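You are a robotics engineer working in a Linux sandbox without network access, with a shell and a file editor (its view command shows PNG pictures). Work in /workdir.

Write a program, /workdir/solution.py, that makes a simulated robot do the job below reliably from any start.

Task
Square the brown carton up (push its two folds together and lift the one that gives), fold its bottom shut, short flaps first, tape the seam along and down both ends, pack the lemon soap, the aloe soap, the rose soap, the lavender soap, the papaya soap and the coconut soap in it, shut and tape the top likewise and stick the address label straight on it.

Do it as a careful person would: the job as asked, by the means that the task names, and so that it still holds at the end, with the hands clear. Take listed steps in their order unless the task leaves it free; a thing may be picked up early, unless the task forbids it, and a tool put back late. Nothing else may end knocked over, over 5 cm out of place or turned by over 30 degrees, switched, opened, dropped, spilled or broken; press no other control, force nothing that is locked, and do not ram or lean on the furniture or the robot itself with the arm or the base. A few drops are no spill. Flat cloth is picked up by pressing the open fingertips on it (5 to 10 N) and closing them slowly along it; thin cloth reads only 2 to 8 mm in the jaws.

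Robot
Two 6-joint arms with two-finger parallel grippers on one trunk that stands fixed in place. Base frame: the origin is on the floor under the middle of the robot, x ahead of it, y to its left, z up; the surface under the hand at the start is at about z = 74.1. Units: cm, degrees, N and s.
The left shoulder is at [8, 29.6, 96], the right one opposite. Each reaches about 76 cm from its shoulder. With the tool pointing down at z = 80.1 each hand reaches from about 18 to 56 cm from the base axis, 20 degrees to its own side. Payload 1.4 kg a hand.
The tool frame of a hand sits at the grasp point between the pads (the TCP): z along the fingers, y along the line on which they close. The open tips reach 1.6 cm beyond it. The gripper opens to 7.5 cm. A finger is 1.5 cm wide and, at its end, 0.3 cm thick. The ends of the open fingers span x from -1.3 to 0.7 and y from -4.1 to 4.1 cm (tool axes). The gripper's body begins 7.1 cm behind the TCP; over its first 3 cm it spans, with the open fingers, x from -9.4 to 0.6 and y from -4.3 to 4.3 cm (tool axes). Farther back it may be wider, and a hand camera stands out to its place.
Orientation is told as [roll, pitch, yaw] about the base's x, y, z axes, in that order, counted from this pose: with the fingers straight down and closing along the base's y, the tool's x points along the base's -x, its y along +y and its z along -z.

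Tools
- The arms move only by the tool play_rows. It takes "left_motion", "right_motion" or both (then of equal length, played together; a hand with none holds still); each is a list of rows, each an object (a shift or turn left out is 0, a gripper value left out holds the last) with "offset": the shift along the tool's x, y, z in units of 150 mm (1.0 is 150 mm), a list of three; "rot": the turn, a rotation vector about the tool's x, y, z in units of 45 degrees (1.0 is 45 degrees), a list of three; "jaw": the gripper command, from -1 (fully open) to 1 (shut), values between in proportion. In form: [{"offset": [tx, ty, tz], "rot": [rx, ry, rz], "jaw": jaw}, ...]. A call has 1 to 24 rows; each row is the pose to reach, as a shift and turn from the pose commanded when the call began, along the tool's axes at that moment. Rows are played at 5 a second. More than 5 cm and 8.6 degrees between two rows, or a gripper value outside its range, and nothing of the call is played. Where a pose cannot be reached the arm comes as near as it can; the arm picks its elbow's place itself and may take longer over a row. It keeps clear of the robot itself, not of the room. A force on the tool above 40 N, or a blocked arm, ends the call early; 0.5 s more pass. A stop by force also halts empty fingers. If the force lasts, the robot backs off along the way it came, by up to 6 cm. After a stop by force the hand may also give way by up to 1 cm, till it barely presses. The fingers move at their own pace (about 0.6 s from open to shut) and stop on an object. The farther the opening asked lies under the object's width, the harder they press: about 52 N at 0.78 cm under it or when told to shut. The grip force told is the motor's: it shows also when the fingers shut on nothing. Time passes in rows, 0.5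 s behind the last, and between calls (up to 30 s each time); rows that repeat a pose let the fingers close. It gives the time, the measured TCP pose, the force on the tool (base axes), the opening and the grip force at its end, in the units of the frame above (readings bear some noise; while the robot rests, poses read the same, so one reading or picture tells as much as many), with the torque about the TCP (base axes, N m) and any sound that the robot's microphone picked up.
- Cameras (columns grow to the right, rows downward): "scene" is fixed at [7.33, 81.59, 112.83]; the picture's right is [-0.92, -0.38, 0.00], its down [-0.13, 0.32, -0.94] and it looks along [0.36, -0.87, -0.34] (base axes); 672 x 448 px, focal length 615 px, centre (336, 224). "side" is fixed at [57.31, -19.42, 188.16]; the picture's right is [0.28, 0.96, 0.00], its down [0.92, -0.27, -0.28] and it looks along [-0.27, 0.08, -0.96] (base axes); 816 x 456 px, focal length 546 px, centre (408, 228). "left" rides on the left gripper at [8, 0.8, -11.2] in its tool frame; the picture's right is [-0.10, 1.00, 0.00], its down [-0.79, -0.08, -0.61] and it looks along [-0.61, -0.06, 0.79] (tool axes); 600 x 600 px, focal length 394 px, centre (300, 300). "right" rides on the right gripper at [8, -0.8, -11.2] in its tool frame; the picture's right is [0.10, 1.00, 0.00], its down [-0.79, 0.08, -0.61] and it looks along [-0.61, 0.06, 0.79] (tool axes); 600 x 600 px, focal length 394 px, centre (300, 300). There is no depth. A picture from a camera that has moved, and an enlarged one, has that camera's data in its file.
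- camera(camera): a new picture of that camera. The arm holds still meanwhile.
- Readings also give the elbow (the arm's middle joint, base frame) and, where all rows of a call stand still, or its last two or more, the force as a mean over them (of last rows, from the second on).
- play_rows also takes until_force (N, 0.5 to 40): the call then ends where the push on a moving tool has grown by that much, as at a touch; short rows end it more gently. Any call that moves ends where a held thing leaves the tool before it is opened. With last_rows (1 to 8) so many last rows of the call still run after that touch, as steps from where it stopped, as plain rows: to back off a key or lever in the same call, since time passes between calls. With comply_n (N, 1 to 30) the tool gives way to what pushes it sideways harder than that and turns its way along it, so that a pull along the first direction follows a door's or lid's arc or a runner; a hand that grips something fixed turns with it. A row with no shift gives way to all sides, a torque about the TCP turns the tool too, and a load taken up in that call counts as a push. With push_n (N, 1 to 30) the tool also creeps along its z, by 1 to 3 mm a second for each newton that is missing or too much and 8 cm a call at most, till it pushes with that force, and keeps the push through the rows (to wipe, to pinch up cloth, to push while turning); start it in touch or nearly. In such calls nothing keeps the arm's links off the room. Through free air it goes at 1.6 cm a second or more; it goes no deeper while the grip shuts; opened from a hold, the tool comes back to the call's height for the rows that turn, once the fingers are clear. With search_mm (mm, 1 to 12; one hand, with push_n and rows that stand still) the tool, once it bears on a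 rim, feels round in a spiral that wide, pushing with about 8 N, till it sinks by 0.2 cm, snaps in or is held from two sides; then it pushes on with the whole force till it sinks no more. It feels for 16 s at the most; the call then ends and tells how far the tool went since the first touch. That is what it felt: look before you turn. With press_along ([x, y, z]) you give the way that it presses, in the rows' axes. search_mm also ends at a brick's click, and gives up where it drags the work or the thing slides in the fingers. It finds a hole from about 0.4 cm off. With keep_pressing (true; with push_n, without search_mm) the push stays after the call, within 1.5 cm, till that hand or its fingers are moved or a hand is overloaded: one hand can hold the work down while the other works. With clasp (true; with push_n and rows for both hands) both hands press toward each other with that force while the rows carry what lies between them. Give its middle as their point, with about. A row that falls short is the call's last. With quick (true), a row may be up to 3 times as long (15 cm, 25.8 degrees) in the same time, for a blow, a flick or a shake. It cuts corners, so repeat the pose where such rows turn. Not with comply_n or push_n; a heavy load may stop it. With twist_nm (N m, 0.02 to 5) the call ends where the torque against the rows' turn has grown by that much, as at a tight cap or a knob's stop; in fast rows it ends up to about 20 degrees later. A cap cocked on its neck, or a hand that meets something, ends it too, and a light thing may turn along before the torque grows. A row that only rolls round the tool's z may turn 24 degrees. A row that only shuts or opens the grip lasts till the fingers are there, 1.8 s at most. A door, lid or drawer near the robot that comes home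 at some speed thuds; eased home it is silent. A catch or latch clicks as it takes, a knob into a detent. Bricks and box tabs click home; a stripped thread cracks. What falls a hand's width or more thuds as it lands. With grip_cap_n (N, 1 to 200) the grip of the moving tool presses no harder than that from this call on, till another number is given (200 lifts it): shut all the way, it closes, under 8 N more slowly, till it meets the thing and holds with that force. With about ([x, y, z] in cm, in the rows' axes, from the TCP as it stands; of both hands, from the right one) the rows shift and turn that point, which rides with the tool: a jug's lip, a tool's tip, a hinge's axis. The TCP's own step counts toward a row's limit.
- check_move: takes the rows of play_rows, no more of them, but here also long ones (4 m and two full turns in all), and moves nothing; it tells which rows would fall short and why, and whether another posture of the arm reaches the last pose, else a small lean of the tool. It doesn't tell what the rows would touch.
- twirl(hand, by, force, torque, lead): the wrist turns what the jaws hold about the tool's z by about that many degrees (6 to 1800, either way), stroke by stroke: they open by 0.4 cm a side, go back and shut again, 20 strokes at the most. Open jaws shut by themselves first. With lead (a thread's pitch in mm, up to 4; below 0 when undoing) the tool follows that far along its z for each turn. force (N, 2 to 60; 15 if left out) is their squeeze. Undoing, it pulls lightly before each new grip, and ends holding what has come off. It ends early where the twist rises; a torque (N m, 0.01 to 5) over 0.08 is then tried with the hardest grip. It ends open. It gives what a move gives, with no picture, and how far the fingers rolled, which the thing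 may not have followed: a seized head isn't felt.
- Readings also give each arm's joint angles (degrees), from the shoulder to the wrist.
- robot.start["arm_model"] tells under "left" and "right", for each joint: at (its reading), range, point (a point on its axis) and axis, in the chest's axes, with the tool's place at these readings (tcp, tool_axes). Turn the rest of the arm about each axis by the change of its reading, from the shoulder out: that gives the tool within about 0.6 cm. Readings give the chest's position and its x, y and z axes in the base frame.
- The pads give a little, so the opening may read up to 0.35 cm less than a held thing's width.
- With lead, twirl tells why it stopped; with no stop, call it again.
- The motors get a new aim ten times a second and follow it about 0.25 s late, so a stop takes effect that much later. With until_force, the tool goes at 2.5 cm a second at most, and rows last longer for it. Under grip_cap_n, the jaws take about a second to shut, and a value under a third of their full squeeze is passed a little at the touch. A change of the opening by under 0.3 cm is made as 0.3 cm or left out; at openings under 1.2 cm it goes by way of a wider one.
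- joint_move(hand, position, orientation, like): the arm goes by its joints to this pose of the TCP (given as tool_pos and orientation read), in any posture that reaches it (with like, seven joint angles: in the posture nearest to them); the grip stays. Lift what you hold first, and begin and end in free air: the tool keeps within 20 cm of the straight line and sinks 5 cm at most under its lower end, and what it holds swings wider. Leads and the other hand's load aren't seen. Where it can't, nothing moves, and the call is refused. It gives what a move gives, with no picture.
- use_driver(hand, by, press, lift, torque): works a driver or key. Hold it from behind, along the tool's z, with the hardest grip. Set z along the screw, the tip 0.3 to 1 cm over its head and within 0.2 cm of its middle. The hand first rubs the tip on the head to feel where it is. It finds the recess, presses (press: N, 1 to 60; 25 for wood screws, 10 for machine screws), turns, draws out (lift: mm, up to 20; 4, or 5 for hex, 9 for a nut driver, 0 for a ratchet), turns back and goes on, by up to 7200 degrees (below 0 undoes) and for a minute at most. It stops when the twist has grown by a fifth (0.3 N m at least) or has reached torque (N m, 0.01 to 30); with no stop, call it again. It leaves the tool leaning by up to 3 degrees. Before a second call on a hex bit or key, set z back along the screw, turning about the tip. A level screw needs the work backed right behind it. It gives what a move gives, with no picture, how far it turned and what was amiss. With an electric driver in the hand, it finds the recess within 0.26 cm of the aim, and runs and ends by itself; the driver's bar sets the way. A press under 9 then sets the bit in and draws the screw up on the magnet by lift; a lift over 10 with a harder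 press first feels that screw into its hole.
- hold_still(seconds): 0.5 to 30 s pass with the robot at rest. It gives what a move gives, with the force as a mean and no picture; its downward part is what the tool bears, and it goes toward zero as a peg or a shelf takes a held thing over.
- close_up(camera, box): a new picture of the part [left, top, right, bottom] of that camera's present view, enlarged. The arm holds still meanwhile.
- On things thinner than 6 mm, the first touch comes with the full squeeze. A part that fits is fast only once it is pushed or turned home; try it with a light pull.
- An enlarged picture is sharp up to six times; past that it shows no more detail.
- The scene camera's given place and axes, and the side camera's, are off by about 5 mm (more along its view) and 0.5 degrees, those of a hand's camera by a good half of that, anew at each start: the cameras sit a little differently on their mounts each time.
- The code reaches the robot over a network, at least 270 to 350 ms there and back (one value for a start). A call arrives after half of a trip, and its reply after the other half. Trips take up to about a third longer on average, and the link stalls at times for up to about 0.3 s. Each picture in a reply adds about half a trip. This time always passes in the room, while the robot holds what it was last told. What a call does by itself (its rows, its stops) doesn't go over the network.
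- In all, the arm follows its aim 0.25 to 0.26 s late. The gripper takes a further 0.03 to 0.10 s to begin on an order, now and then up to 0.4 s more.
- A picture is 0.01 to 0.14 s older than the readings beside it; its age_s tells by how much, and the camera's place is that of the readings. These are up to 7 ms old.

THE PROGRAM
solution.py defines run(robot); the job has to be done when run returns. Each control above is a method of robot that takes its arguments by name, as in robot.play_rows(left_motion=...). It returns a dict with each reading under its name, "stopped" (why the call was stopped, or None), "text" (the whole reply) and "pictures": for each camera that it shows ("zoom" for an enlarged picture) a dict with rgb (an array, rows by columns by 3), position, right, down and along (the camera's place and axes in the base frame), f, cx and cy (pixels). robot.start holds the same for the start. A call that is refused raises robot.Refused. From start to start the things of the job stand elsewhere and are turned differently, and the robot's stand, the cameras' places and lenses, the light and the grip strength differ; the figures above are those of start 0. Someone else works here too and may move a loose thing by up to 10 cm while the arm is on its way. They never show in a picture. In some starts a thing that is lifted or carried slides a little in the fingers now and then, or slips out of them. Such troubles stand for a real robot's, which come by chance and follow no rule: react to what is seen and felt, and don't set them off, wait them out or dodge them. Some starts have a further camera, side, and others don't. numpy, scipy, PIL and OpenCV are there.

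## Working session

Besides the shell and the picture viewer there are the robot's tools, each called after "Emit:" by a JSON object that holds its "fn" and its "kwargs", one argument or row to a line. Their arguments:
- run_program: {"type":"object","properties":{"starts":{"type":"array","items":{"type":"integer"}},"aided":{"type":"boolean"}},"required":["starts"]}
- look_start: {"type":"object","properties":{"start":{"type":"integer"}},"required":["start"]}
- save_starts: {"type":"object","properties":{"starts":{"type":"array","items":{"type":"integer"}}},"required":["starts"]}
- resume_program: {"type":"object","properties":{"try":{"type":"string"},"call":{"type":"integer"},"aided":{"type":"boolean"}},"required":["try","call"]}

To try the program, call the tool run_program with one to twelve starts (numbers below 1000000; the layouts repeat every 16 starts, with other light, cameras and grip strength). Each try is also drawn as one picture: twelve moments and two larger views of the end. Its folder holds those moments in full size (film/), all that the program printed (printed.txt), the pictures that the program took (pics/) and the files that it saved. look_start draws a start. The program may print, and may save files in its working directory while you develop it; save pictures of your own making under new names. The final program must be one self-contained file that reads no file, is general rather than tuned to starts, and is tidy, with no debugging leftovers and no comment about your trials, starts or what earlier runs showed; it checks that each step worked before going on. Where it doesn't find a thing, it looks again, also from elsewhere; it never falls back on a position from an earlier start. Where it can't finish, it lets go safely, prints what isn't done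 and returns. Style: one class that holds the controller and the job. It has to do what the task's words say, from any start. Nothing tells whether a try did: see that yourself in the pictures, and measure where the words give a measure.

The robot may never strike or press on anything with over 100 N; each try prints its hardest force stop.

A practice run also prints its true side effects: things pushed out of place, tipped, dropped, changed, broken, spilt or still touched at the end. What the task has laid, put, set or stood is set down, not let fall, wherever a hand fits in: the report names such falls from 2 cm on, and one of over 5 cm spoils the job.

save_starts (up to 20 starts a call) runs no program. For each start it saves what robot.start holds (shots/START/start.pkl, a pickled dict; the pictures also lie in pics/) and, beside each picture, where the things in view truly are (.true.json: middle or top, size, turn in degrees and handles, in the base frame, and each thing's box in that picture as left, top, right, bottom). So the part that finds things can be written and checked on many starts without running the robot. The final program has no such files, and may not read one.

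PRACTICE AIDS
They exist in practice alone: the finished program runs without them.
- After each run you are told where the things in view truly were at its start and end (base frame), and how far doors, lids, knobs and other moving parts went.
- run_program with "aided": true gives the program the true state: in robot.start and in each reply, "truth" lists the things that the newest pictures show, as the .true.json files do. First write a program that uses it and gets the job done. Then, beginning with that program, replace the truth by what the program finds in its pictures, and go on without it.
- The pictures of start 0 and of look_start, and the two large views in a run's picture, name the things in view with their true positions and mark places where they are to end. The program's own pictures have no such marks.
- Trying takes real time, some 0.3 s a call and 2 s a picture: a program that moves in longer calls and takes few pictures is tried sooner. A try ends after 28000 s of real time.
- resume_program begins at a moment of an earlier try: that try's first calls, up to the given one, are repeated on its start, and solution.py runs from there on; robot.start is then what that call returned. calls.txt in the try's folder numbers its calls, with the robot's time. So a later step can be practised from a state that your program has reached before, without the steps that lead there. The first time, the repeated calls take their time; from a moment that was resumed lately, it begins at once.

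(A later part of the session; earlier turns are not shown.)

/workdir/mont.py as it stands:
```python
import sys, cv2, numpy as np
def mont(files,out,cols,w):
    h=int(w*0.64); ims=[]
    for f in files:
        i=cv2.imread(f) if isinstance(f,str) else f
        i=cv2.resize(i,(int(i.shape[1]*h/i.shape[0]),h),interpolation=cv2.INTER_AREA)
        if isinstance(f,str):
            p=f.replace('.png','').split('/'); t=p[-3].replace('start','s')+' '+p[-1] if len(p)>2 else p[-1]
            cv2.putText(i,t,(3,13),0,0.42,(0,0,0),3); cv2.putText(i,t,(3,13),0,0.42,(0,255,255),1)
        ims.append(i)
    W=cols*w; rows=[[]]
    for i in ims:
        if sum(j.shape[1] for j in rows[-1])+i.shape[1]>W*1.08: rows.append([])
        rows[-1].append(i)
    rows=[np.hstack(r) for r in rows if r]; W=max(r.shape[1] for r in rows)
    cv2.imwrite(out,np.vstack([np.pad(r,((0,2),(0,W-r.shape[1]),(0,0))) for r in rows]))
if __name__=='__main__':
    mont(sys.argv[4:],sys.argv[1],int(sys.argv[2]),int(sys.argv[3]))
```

View /workdir/runs/097_start138/film.png

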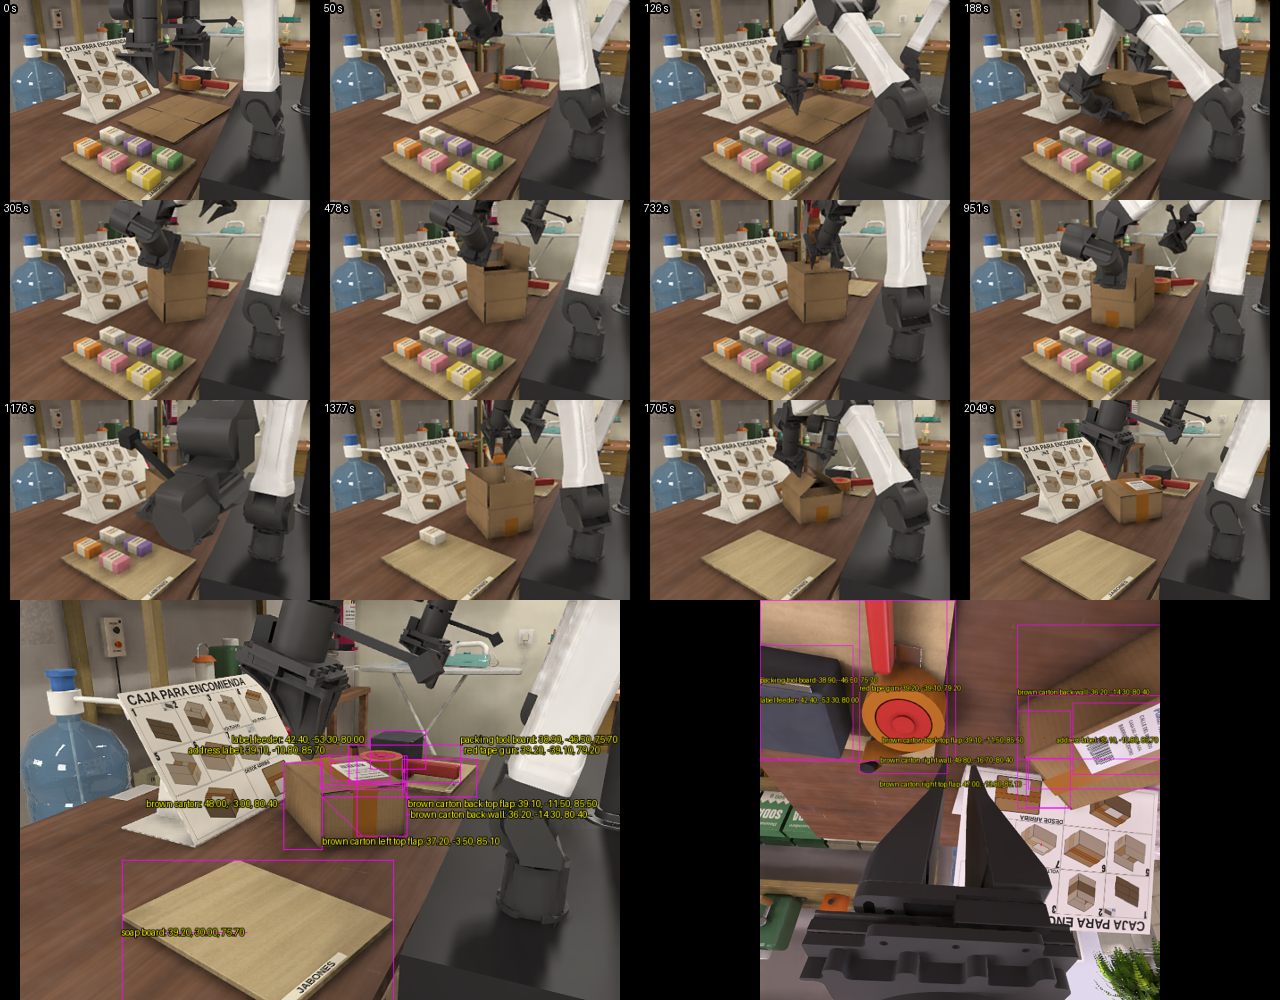

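```bash
cd /workdir; grep -n "    def \|^class \|^def " solution.py
```

```text
22:def vec(*values):
26:def norm(vectors):
30:def unit(vectors):
34:def sind(angle):
38:def cosd(angle):
42:def atan2d(y, x):
46:def wrap(angle, period=360.0):
50:def mix(a, b, share):
54:def from_rotvec(degrees):
59:def rotvec(matrix):
64:def pose(position=(0, 0, 0), axes=np.eye(3)):
71:def shift(x=0, y=0, z=0):
75:def turn(x=0, y=0, z=0):
80:def level(x, y, z, yaw):
84:def place(matrix):
88:def heading(matrix, axis=0):
92:def inverse(matrix):
96:def apply(matrix, points):
100:def blend(a, b, share):
105:def apart(a, b):
110:def in_rows(ways, step, bend):
117:def block(frame, xs, ys, zs):
123:def block_gaps(points, blocks):
134:def either_way(*sizes):
138:def unease(columns, sizes):
143:def search(cost, bounds, count=160, rounds=7):
185:def arm_joints(hand, tool):
202:def outward(hand, point):
206:def joint_margin(joints):
210:def arm_chain(hand, joints):
215:    def along(angle):
228:def arm_balls(hand, joints, opening, load):
238:def pressing(hand, tool, force, point=TIP):
248:def fingertip(point, lean_x, lean_y, yaw):
261:def nudge(values):
265:def arm_errors(hand, joints, errors):
273:def true_tool(hand, tool, errors):
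280:def told_tool(hand, tool, errors):
297:def wall_frame(wall, shear=90):
303:def flap_frame(wall, end, angle, shear=90):
309:def half_span(wall):
313:def pinch(along, lean, flip):
318:def lying(ground, shear):
323:def carton_blocks(carton, shear, flaps):
343:def gun_grasp(lean, flip=-1):
363:def gun_shape(gun):
370:def roller_shape(gun):
375:def gun_blocks(gun):
389:def label_grip(along, up, pitch, aside):
394:def soap_shape(top, width, stance):
399:def board_shape(top, length, width):
403:def label_shape(label):
407:def leaflet_shape(foot):
411:def table_shape(edge):
415:def feeder_blocks(label):
424:def told_frame(picture):
429:def project(view, points):
435:def rays(view, pixels):
440:def pick(image, pixels, *layers):
446:def first_hit(eye, points, blocks):
460:def free_range(view, blocks, balls=np.zeros((0, 4)), hulls=()):
475:def hidden_by(view, blocks, blanks):
481:def gripper_hulls(opening):
487:def match_features(views):
506:def true_frame(view, errors):
511:def adjust(views):
525:    def sights(frames, others):
529:    def misses(frames, others):
568:def colour_map(view, colour):
580:def edge_map(view):
600:def best_views(views, centre, reach, count=7):
613:def line_marks(index, start, end, count, weight=1.0, colour=None):
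619:def agreement(views, blocks, marks, blur):
650:def fit(views, shape, marks, guess, spans):
659:    def scores(trials, blur):
682:def carton_marks(flaps):
698:def rim_marks(index, along, across, weight=1.0):
704:def soap_marks(name):
714:def standing_soap_marks(name):
721:def paper_marks():
728:def gun_marks():
737:def roller_marks():
748:class Packer:
751:    def __init__(self, robot):
770:    def call(self, name, **arguments):
776:    def read(self, reply):
784:    def play(self, paths):
814:    def move(self, ways, step=2.5, bend=6.0, rest=0):
819:    def settle(self, goals, within=0.25, most=3.0, tries=3):
832:    def lag(self, goals):
835:    def steer(self, ways, aims=None, step=1.5, within=0.35, most=2.0):
845:    def anchor(self, hand):
857:    def grip(self, hand, opening):
862:    def holds(self, hand, width):
865:    def lost(self, hand):
868:    def resisted(self, hand, direction):
873:    def wait(self, seconds):
878:    def take_up(self, hand, name, grasp, balls, weight):
885:    def lifted(self, hand, tool):
890:    def pick_up(self, hand, name, grasp, width, balls, weight):
909:    def set_down(self, hand, frame):
923:    def carry_to(self, hand, frame):
929:    def room(self, *but):
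933:    def panels(self, *but):
937:    def top(self):
940:    def rest(self, hand):
944:    def balls(self, hand, tool=None):
948:    def risk(self, hand, tools, blocks, touched=(), other=None, clear=2.0):
966:    def travel(self, hand, goal, opening=None):
973:        def way(detour, count):
981:        def cost(*detour):
995:    def withdraw(self, hand):
997:        def tool(x, y, z, back):
1000:        def cost(*values):
1006:    def plan_touch(self, hand, points, force, other):
1011:        def stance(lean_x, lean_y, yaw):
1014:        def cost(*values):
1026:    def see(self, camera, target=None, radius=22):
1037:    def view(self, camera, picture):
1052:    def viewpoint(self, hand, target, distance, slant):
1057:        def tool(slant_x, slant_y, spin, far):
1060:        def cost(*values):
1066:    def survey(self):
1088:    def find_things(self, views):
1107:    def frame(self, name):
1110:    def note(self, name, values):
1114:    def go_and_see(self, target, distance, slant):
1119:    def match(self, name, views, guess, spans):
1129:    def spot(self, name, values, quality):
1135:    def seek(self, name, views, guess, spans):
1148:    def look_for(self, name):
1173:    def check_thing(self, name, hand, limit=1.5):
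1182:    def ground(self):
1186:    def lies(self):
1189:    def upper(self):
1193:    def fit_carton(self, views, spans):
1195:        def state(carton, x, y, z, yaw, shear, *angles):
1212:    def look_at_carton(self, hands=("right", "left"), spans=None):
1225:    def glance_at_carton(self, hands):
1229:    def check_carton(self, hands, limit=1.5):
1235:    def corners(self, carton):
1240:    def bulk_middle(self, carton):
1244:    def on_table(self, centre, axes):
1251:    def free_spot(self, wish, pointing_at, reach=60):
1255:        def spot(x, y):
1258:        def cost(x, y):
1267:    def choose_station(self):
1272:    def rolled(self, angle, spot, count=10):
1279:    def make_room(self):
1284:        def cost(x, y, yaw):
1297:        def tips(frame, height, force=(0, 0, 0)):
1310:    def opening_arc(shears, slide):
1312:        def by(*pairs):
1323:    def open_tube(self):
1331:        def tip(hand, point, sideways, force=(0, 0, 0), lean=None):
1336:        def follow(first, last):
1344:        def cost(hand, lean):
1352:        def at_folds(gap, height, squeeze=0, lean_on=0):
1382:    def stand_up(self):
1388:        def way(along, lean, flip, slant):
1394:        def cost(*values):
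1422:    def square_walls(self):
1433:        def frames(wall):
1450:    def plan_pinch(self, hand, wall, cartons, shears, angles, other=None):
1459:        def cost(*values):
1467:    def take_flap(self, hand, wall, grasp):
1476:    def leave_flap(self, hand):
1481:    def drag(self, spot):
1494:    def start_flap(self, hand, wall):
1498:    def twist_flap(self, hand, wall, angle):
1512:    def share_out(self, walls):
1517:    def plan_fold(self, hand, end, wall, angle, alongs, other, keep_out=()):
1532:        def way(along, *values):
1537:        def leaving(tools):
1540:        def cost(*values):
1554:    def plan_pair(self, end, walls, angles, alongs, keep_out=()):
1563:    def fold(self, plans, seconds):
1573:    def unfold(self, plans):
1579:    def crease(self, walls, angle, seconds):
1585:    def tuck_top(self):
1604:    def gun_risk(self, *tools):
1609:    def plan_gun(self):
1614:        def laid(x, y, yaw):
1617:        def cost(x, y, yaw, lean):
1629:    def take_gun(self, grasp):
1632:    def shift_gun(self, goal):
1643:    def seam(self):
1648:    def rolling(self, track):
1654:    def roller(self):
1658:    def roll(self, track, holder, within=3.5):
1669:    def roller_lag(self, point):
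1672:    def lay_tape(self, track, holder):
1677:    def round_edge(self, track, holder):
1684:    def check_gun_grasp(self):
1688:        def grasp(x, y, z, pitch):
1696:    def seam_is_covered(self):
1706:    def tape(self, end):
1711:        def holder():
1756:    def rolling_spot(self):
1758:        def risk(spot):
1765:    def plan_clasp(self, hand, wall, cartons):
1771:        def grasp(phase, lean, flip):
1775:        def cost(*values):
1783:    def carry_carton(self, spot, angle=0, force=7):
1791:        def beside(index, gap):
1808:    def floor(self):
1812:    def slot(self, name):
1820:    def plan_carry(self, name, goal, walls=()):
1827:        def ends(along, lean, side, flip, pitch, roll):
1832:        def cost(*values):
1843:    def spare_spot(self, name):
1848:        def cost(x, y):
1856:    def lay_flat(self, name):
1858:        def room(top):
1872:    def take_soap(self, name, grasp):
1876:    def pack(self, name):
1890:    def put_in(self, name, put):
1894:        def carton_stays():
1924:    def label_place(self):
1928:    def laying(self, along, up):
1932:    def take_label(self):
1934:        def peeling(pitch, aside):
1939:        def cost(pitch, aside):
1955:    def check_label_grip(self):
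1957:        def label(x, y, pitch, aside):
1968:    def lay_label(self):
1978:        def dab(*spots):
1996:    def stick_label(self):
2009:    def stands_at(self, spot, within=4):
2012:    def gun_lies_at(self, spot):
2015:    def tried(self, step, again=0):
2021:    def next_step(self):
2044:    def next_to_shut(self, end):
2062:    def free_hand(self, hand):
2077:    def recover(self):
2088:    def attempt(self, step, *arguments):
2100:    def work(self):
2104:    def run(self):
2123:def run(robot):
```

```bash
cd /workdir && sed -n 1800,1925p solution.py; sed -n 1579,1603p solution.py; sed -n 2005,2124p solution.py; ls runs/097_start138/pics | grep png | sort -n | tr '\n' ' '
```

```text
        self.move({hand: way[0] for hand, way in aims.items()}, step=0.7)
        self.carton, self.doubts = cartons[-1], [self.carton]
        self.move({hand: way[1:-1] for hand, way in aims.items()}, step=1.5, bend=4)
        self.move({hand: shift(z=-0.7) @ way[-1] for hand, way in aims.items()}, step=0.7)
        self.move(beside(-1, 3), step=1)

    # Soaps

    def floor(self):
        """A frame in the middle of the upright carton's floor: x to the left."""
        return self.carton @ turn(z=180 * (self.carton[1, 0] < 0)) @ shift(z=BOARD - HALF_HEIGHT)

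    def slot(self, name):
        """Where a soap belongs: two rows from the carton's right end and one on top, all clear of the left flap."""
        row, column = divmod(SOAPS.index(name), 2)
        first, second, half = (soap_shape(pose(), *self.found[soap][4:])[0][1] for soap in (*SOAPS[column:4:2], name))
        along = (half[0] + 1.4, 2 * first[0] + half[0] + 3, 2 * first[0] + 1.5)[row] - LENGTH / 2
        height = half[2] + (0, 0.6, 2 * max(first[2], second[2]))[row]
        return self.floor() @ shift(along, (half[1] + 0.8) * (2 * column - 1), height)

    def plan_carry(self, name, goal, walls=()):
        """The grasp for taking a soap, the tool's pose for putting it at a goal between walls, and their risk."""
        soap, half = self.furniture[name][0]
        self.opening["left"] = 2 * half[1] + 1
        under = block(soap, (-20, 20), (-20, 20), (-9, -half[2]))
        blocks = self.room("soap board", *SOAPS) + self.panels(*((BOTTOM, wall) for wall in range(4)))

        def ends(along, lean, side, flip, pitch, roll):
            grasp = fingertip(vec(along, 0, 1.2 - half[2] + np.abs(lean) / 70 + np.abs(side) / 35), lean, 0, 0)
            tilted = shift(z=half[0] * np.abs(sind(pitch)) + half[1] * np.abs(sind(roll))) @ turn(roll, pitch)
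            return soap @ turn(z=180 * (flip > 0)) @ turn(x=side) @ grasp, goal @ tilted @ turn(z=180) @ grasp

        def cost(*values):
            take, put = ends(*values)
            taking = np.concatenate([take, self.lifted("left", take)], 1)
            return (self.risk("left", taking, blocks, [under, *self.room(name)], clear=1.5)
                    + 2 * self.risk("left", put, [] if walls else blocks, walls, clear=1.2)
                    + unease(values, (4, 25, 10, 99, 12, 9)))

        values, risk = search(cost, [(1.1 - half[0], 0)] + either_way(46, 20, 1, 15, 12), 400, 8)
        (take,), (put,) = ends(*values[:, None])
        return inverse(self.frame(name)) @ take, put, risk

    def spare_spot(self, name):
        """A free place on the table, in easy reach, for a soap."""
        soap, half = self.furniture[name][0]
        blocks, edge = self.room(name) + self.panels(), self.frame("table edge")

        def cost(x, y):
            point = vec(x, y, self.table + 1)
            tight = np.maximum(7 - np.minimum(block_gaps(point, blocks), apply(inverse(edge), point)[..., 0]), 0)
            return (tight**2 + ((np.hypot(x - 6, y - 30) - 42) / 4)**2 + norm(point - place(soap)) / 20)[:, 0]

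        spot = search(cost, [(20, 60), (5, 55)])[0]
        return level(*spot, self.table + half[2], outward("left", spot) + 180)

    def lay_flat(self, name):
        """Tips a soap that has come to stand on its end over, toward the side with more room."""
        def room(top):
            spot = apply(top, [(6, 0, -5)])
            return min(*block_gaps(spot, self.room(name, "soap board") + self.panels()),
                       apply(inverse(self.frame("table edge")), spot)[0, 0])

        toward = max(self.frame(name) @ turn(z=vec(0, 180)), key=room)
        points = apply(toward, vec((-4.5, -4.5, 2, 2), 0, (4, -1.3, -1.3, 4)))
        tools = pose(points) @ self.plan_touch("left", points, -Z, self.rest("right"))
        self.travel("right", self.rest("right"))
        self.travel("left", tools[0])
        self.strays.add(name)
        self.steer({"left": tools}, step=0.7)
        self.look_for(name)

    def take_soap(self, name, grasp):
        self.pick_up("left", name, grasp, 2 * self.furniture[name][0][1][1], SOAP_BALLS, SOAP_WEIGHT)
        self.move({"left": self.lifted("left", self.frame(name) @ grasp)})

    def pack(self, name):
        """Puts a soap into the carton, or just nearer, if it can't be taken as the carton needs."""
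        self.travel("right", self.rest("right"))
        walls = [block(self.floor() @ wall_frame(wall), (-15, 15), (-9, 0), (0, 2 * HALF_HEIGHT + FLAP - 0.5))
                 for wall in range(4)]
        grasp, put, risk = self.plan_carry(name, self.slot(name), walls)
        if risk > 5 + 15 * self.tried(self.pack):
            grasp, put, _ = self.plan_carry(name, self.spare_spot(name))
            self.take_soap(name, grasp)
            self.carry_to("left", put @ inverse(grasp))
        else:
            self.take_soap(name, grasp)
            self.put_in(name, put)

    def put_in(self, name, put):
        """The hand barely fits in, so its body passes the right flap's edge before its camera passes the left."""
        floor, tries = self.floor(), self.tried(self.pack)

        def carton_stays():
            self.glance_at_carton(["left"])
            return np.dot(apart(floor, self.floor()), (1, 0.15)) < 1.5 + tries

        entry = floor @ fingertip(vec(vec(0, 2, -0.6), 0, vec(23, 9.5, 7)), vec(-25, 3, 3), 0, 180)
        way = np.array([*entry[:2 + (name in SOAPS[:2])], shift(z=3.3) @ put, put])
        self.travel("left", way[0])
        self.check_carton(["left"])
        try:
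            self.steer({"left": way[:2]})
            if not carton_stays():
                raise RuntimeError("the carton has moved")
            self.steer({"left": way[2:]})
            if name in SOAPS[2:4]:
                way[-2:] = pose(place(way[-2:]) - 1.8 * floor[:3, 0] - 1.3 * Z, turn(*5 * floor[:3, 1]) @ put)
                self.move({"left": way[-1]}, step=0.6)
        except RuntimeError as trouble:
            print(f"pack: {trouble}")
            self.aim["left"] = self.at["left"]
        height, leeway = place(self.at["left"])[2], min(2 * tries, 3 if name in SOAPS[4:] else 4)
        if not self.lost("left") and height < place(put)[2] + leeway and carton_stays():
            self.load["left"] = NO_LOAD
            self.grip("left", self.width["left"] + 0.9)
            self.packed.append(name)
        self.move({"left": way[(place(way[1:-1])[:, 2] > height).sum()::-1]}, step=1.5)
        if name not in self.packed:
            raise RuntimeError(f"the {name} soap isn't in its place")

    # The label

    def label_place(self):
        """In the middle of the near top flap, as the leaflet shows it."""
    def crease(self, walls, angle, seconds):
        span = half_span(walls[0]) - 4
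        plans = self.plan_pair(self.upper(), walls, dict.fromkeys(SIDE, angle), (-span, span))
        self.fold(plans, seconds)
        self.unfold(plans)

    def tuck_top(self):
        """Folds the short top flaps in, and a long one over them.

        The right flap meets the soaps before it is bent enough to stay, so it is held down meanwhile.
        """
        walls = self.share_out(LONG)
        long_flap = self.carton @ flap_frame(walls["left"], TOP, 0)
        sweep = block(long_flap, (-LENGTH / 2, LENGTH / 2), (0, FLAP - 1), (0, FLAP - 1))
        right_flap = self.carton @ flap_frame(self.share_out(SHORT)["right"], TOP, 0)
        away = -np.sign(apply(inverse(right_flap), place(long_flap))[0])
        plans = self.plan_pair(TOP, SHORT, {"left": 148, "right": 114}, sorted(away * vec(2.5, 4.5)), [sweep])
        self.fold(plans, 15)
        self.move({"right": pressing("right", plans["right"].tools[-1], -12 * Z)}, step=1)
        self.unfold({"left": plans["left"]})
        self.twist_flap("left", walls["left"], 62)
        self.unfold({"right": plans["right"]})

    # Taping

            print("The label is on, but crooked.")

    # The job

    def stands_at(self, spot, within=4):
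        return np.dot(apart(self.carton, self.rolled(0, spot, 2)[-1]), (1, 0.3)) < within

    def gun_lies_at(self, spot):
        return np.dot(apart(self.frame("gun"), spot), (1, 0.15)) < 3

    def tried(self, step, again=0):
        """How often a step has been tried at this stage of the job."""
        key = step.__name__, len(self.taped), len(self.packed)
        self.tries[key] += again
        return self.tries[key]

    def next_step(self):
        """What is to be done next, as things were last seen and felt: a method and its arguments."""
        loose = [name for name in SOAPS if name not in self.packed]
        if self.upset:
            return self.recover,
        if not self.taped and self.lies():
            return self.open_tube if self.shear < 35 else self.stand_up,
        if not self.taped and self.flaps.max() < 45 and abs(self.shear - 90) > 2 + 2 * self.tried(self.square_walls):
            return self.square_walls,
        if not self.taped:
            return self.next_to_shut(BOTTOM)
        if self.upper() == BOTTOM:
            return self.carry_carton, self.rolling_spot, 90 * self.stands_at(self.rolling_spot, 7)
        if loose and self.found[loose[0]][5] == ON_END:
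            return self.lay_flat, loose[0]
        if loose:
            return (self.pack, loose[0]) if self.stands_at(self.packing_spot) else (self.drag, self.packing_spot)
        if TOP not in self.taped:
            return self.next_to_shut(TOP)
        if not self.gun_lies_at(self.gun_home):
            return self.shift_gun, self.gun_home
        return None if self.labelled else (self.stick_label,)

    def next_to_shut(self, end):
        short, long = self.flaps[end, SHORT], self.flaps[end, LONG]
        if not self.stands_at(self.station):
            return self.drag if long.min() < 72 else self.carry_carton, self.station
        if long.max() < 22 and end == TOP:
            return self.tuck_top,
        if long.max() < 22 and short.min() < 18:
            return self.start_flap, "right", SHORT[int(short[0] >= 18)]
        if long.max() < 22 and short.min() < 86 - 3 * self.tried(self.crease):
            return self.crease, SHORT, 158, 15
        if long.min() < 22:
            return self.start_flap, "left", LONG[int(long[0] >= 22)]
        if long.min() < 45 - 2 * self.tried(self.crease):
            return self.crease, LONG, 90, 8
        if not self.gun_lies_at(self.gun_ready):
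            return self.shift_gun, self.gun_ready
        return self.tape, end

    def free_hand(self, hand):
        """Takes a hand off what it touches, and puts back what it carries."""
        load, self.aim[hand] = self.load[hand], self.at[hand]
        self.astray.add(hand)
        if self.lost(hand):
            frame = self.at[hand] @ inverse(load.grasp)
            self.found[load.name][[0, 1, 3]] = *place(frame)[:2], heading(frame)
            self.strays.add(load.name)
            self.load[hand] = load = NO_LOAD
        if load is NO_LOAD and self.opening[hand] < self.width[hand] - 0.1:
            self.grip(hand, min(self.width[hand] + 3, WIDE_OPEN))
        self.withdraw(hand)
        if load.name in ("gun", *SOAPS):
            self.carry_to(hand, self.frame(load.name))

    def recover(self):
        """Frees the hands after a mishap, and looks for what they have lost."""
        for hand in ("right", "left"):
            self.free_hand(hand)
        for name in sorted(self.strays):
            self.look_for(name)
            offset = np.abs(apply(inverse(self.carton), self.found[name][:3]))
            if name in SOAPS and (offset < (LENGTH / 2, WIDTH / 2, HALF_HEIGHT)).all():
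                self.packed.append(name)
                del self.furniture[name]

    def attempt(self, step, *arguments):
        """Takes a step and looks at what has come of it."""
        if self.tried(step, 1) > (20 if self.upset else 8):
            raise RuntimeError(f"{step.__name__} keeps failing")
        try:
            step(*arguments)
            self.look_at_carton()
            self.upset = False
        except self.troubles as trouble:
            print(f"{step.__name__}: {trouble}")
            self.upset = True

    def work(self):
        while step := self.next_step():
            self.attempt(*step)

    def run(self):
        try:
            self.find_things(self.survey())
            self.choose_station()
            self.plan_gun()
            self.work()
        except self.troubles as trouble:
            parts = {"the bottom": BOTTOM in self.taped, **{f"the {name} soap": name in self.packed for name in SOAPS},
                     "the top": TOP in self.taped, "the label": self.labelled}
            print(f"Stopped: {trouble}. Not done: {', '.join(part for part, done in parts.items() if not done)}.")
        for hand in ("right", "left"):
            try:
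                if self.upset:
                    self.free_hand(hand)
                self.travel(hand, self.rest(hand))
            except self.troubles as trouble:
                print(f"The {hand} hand isn't back at rest: {trouble}.")


def run(robot):
    Packer(robot).run()
000_left.png 000_right.png 000_scene.png 000_side.png 006_right.png 008_right.png 011_right.png 013_right.png 016_right.png 018_right.png 021_right.png 023_right.png 026_right.png 028_right.png 031_right.png 034_right.png 036_right.png 039_left.png 041_left.png 044_left.png 046_left.png 049_left.png 051_left.png 054_left.png 057_left.png 059_left.png 062_left.png 064_left.png 067_left.png 069_left.png 070_zoom.png 071_zoom.png 072_zoom.png 073_zoom.png 074_zoom.png 076_zoom.png 087_right.png 088_left.png 089_zoom.png 090_zoom.png 094_left.png 095_right.png 096_zoom.png 097_zoom.png 116_right.png 117_left.png 118_zoom.png 119_zoom.png 125_left.png 126_zoom.png 127_zoom.png 138_right.png 139_zoom.png 140_zoom.png 143_right.png 144_zoom.png 145_zoom.png 164_right.png 165_left.png 166_zoom.png 167_zoom.png 170_right.png 171_zoom.png 172_zoom.png 187_right.png 188_left.png 189_zoom.png 190_zoom.png 195_right.png 196_zoom.png 197_zoom.png 212_right.png 213_left.png 214_zoom.png 215_zoom.png 219_right.png 220_left.png 221_zoom.png 222_zoom.png 239_right.png 240_left.png 241_zoom.png 242_zoom.png 246_left.png 247_zoom.png 248_zoom.png 262_right.png 263_left.png 264_zoom.png 265_zoom.png 268_left.png 269_zoom.png 271_zoom.png 285_right.png 286_left.png 287_zoom.png 288_zoom.png 292_right.png 293_left.png 294_zoom.png 295_zoom.png 314_right.png 315_left.png 316_zoom.png 317_zoom.png 319_right.png 333_right.png 337_right.png 338_left.png 339_zoom.png 340_zoom.png 342_right.png 352_left.png 353_zoom.png 354_zoom.png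 357_left.png 358_zoom.png 359_zoom.png 363_left.png 397_right.png 400_right.png 401_left.png 402_zoom.png 403_zoom.png 404_left.png 405_right.png 406_zoom.png 407_zoom.png 410_right.png 412_left.png 413_zoom.png 414_zoom.png 418_left.png 419_right.png 420_zoom.png 421_zoom.png 432_right.png 433_left.png 434_zoom.png 435_zoom.png 439_left.png 440_right.png 441_zoom.png 442_zoom.png 453_right.png 454_left.png 455_zoom.png 456_zoom.png 459_left.png 460_right.png 461_zoom.png 462_zoom.png 472_right.png 473_left.png 475_zoom.png 476_zoom.png 480_left.png 481_zoom.png 482_zoom.png 495_right.png 496_left.png 497_zoom.png 498_zoom.png 502_left.png 511_left.png 512_zoom.png 513_zoom.png 516_left.png 517_zoom.png 518_zoom.png 524_left.png 525_zoom.png 526_zoom.png 533_right.png 534_left.png 535_zoom.png 536_zoom.png 539_left.png 548_left.png 549_zoom.png 550_zoom.png 555_left.png 556_zoom.png 557_zoom.png 565_left.png 566_zoom.png 567_zoom.png 573_right.png 574_left.png 575_zoom.png 576_zoom.png 579_left.png 593_left.png 597_left.png 599_left.png 604_right.png 605_left.png 606_zoom.png 607_zoom.png 610_left.png 620_left.png 621_zoom.png 622_zoom.png 627_left.png 628_zoom.png 629_zoom.png 635_left.png 636_zoom.png 637_zoom.png 643_right.png 644_left.png 645_zoom.png 646_zoom.png 649_left.png 659_left.png 660_zoom.png 661_zoom.png 666_left.png 667_zoom.png 668_zoom.png 673_left.png 674_zoom.png 675_zoom.png 681_right.png 682_left.png 683_zoom.png 684_zoom.png 687_left.png 697_left.png 698_zoom.png 699_zoom.png 703_left.png 704_zoom.png 705_zoom.png 711_left.png 712_zoom.png 713_zoom.png 719_right.png 720_left.png 721_zoom.png 722_zoom.png 725_left.png 734_left.png 735_zoom.png 736_zoom.png 740_left.png 741_zoom.png 742_zoom.png 748_left.png 749_zoom.png 750_zoom.png 756_right.png 757_left.png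 758_zoom.png 759_zoom.png 763_left.png 764_zoom.png 765_zoom.png 776_right.png 777_left.png 778_zoom.png 779_zoom.png 784_right.png 785_left.png 786_zoom.png 787_zoom.png 803_left.png 804_zoom.png 805_zoom.png 822_right.png 823_left.png 824_zoom.png 825_zoom.png 828_left.png 829_zoom.png 830_zoom.png 843_right.png 844_left.png 845_zoom.png 846_zoom.png 849_right.png 850_left.png 851_zoom.png 852_zoom.png 869_right.png 870_left.png 871_zoom.png 872_zoom.png 874_right.png 883_left.png 884_zoom.png 885_zoom.png 887_left.png 888_zoom.png 889_zoom.png 893_left.png 926_right.png 929_right.png 930_left.png 931_zoom.png 932_zoom.png 933_left.png 934_right.png 935_zoom.png 936_zoom.png 939_right.png 940_left.png 941_zoom.png 942_zoom.png 945_right.png 958_right.png 961_right.png 962_left.png 963_zoom.png 964_zoom.png 967_right.png 982_left.png 983_zoom.png 984_zoom.png 987_left.png 988_zoom.png 989_zoom.png 1011_right.png 1012_left.png 1013_zoom.png 1014_zoom.png 1015_left.png 1016_right.png 1019_right.png 1020_left.png 1021_zoom.png 1022_zoom.png 
```

```bash
cd /workdir && p=runs/097_start138/pics; python3 mont.py tmp/m.png 4 380 $p/579_left.png $p/593_left.png $p/597_left.png $p/610_left.png $p/644_left.png $p/682_left.png $p/720_left.png $p/757_left.png; sed -n 535,570p runs/097_start138/calls.txt | tr '\n' ';'
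```

```text
535 1168.8 s joint_move;536 1174.5 s play_rows;537 1176.3 s play_rows;538 1176.7 s camera;539 1183.2 s play_rows;540 1188.9 s play_rows;541 1190.0 s play_rows;542 1190.4 s camera;543 1192.7 s play_rows;544 1193.0 s camera;545 1196.2 s joint_move;546 1201.1 s play_rows;547 1207.5 s play_rows;548 1211.0 s play_rows;549 1211.3 s camera;550 1211.8 s camera;551 1212.3 s close_up;552 1212.9 s close_up;553 1219.7 s play_rows;554 1225.2 s play_rows;555 1225.5 s camera;556 1227.3 s play_rows;557 1228.4 s play_rows;558 1229.7 s play_rows;559 1231.2 s play_rows;560 1233.2 s play_rows;561 1234.7 s play_rows;562 1236.2 s play_rows;563 1240.3 s play_rows;564 1240.6 s camera;565 1241.1 s close_up;566 1241.7 s close_up;567 1244.4 s play_rows;568 1245.4 s play_rows;569 1248.1 s play_rows;570 1249.2 s play_rows;
```

View /workdir/tmp/m.png

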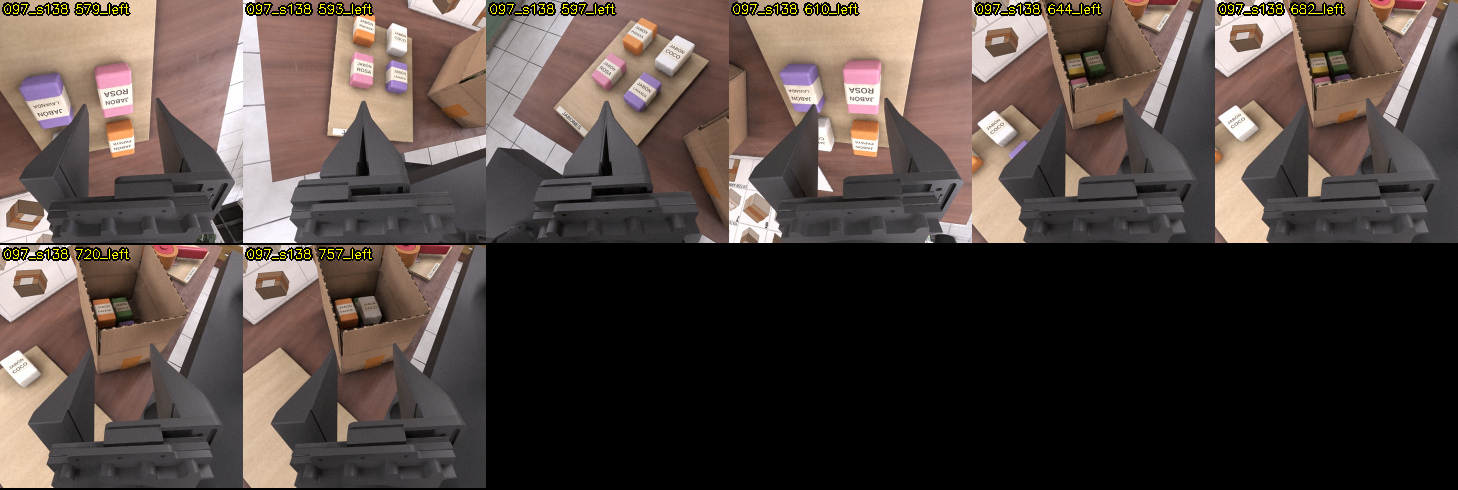

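```bash
cd /workdir && cmp solution.py dev/solution_096.py
cat > dev/inspect_end.py <<'EOF'
def run(robot):
    for position, yaw in (([52, -28, 97], 115), ([54, -24, 95], 130)):
        try:
            reply = robot.joint_move(hand="right", position=position, orientation=[0, 0, yaw])
            print(reply["stopped"], reply["right_tool_pos"])
            robot.camera(camera="right")
        except robot.Refused as trouble:
            print(trouble)
EOF
cp dev/inspect_end.py solution.py
for s in 096_start126 096_start128 096_start131 096_start132 097_start135 097_start138 097_start140; do echo $s $(tail -1 runs/$s/calls.txt); done
```

```text
096_start126 925 1959.0 s play_rows
096_start128 961 2101.2 s play_rows
096_start131 1002 2036.2 s play_rows
096_start132 940 1924.2 s play_rows
097_start135 960 1989.0 s play_rows
097_start138 959 2048.5 s play_rows
097_start140 931 1971.3 s play_rows
```

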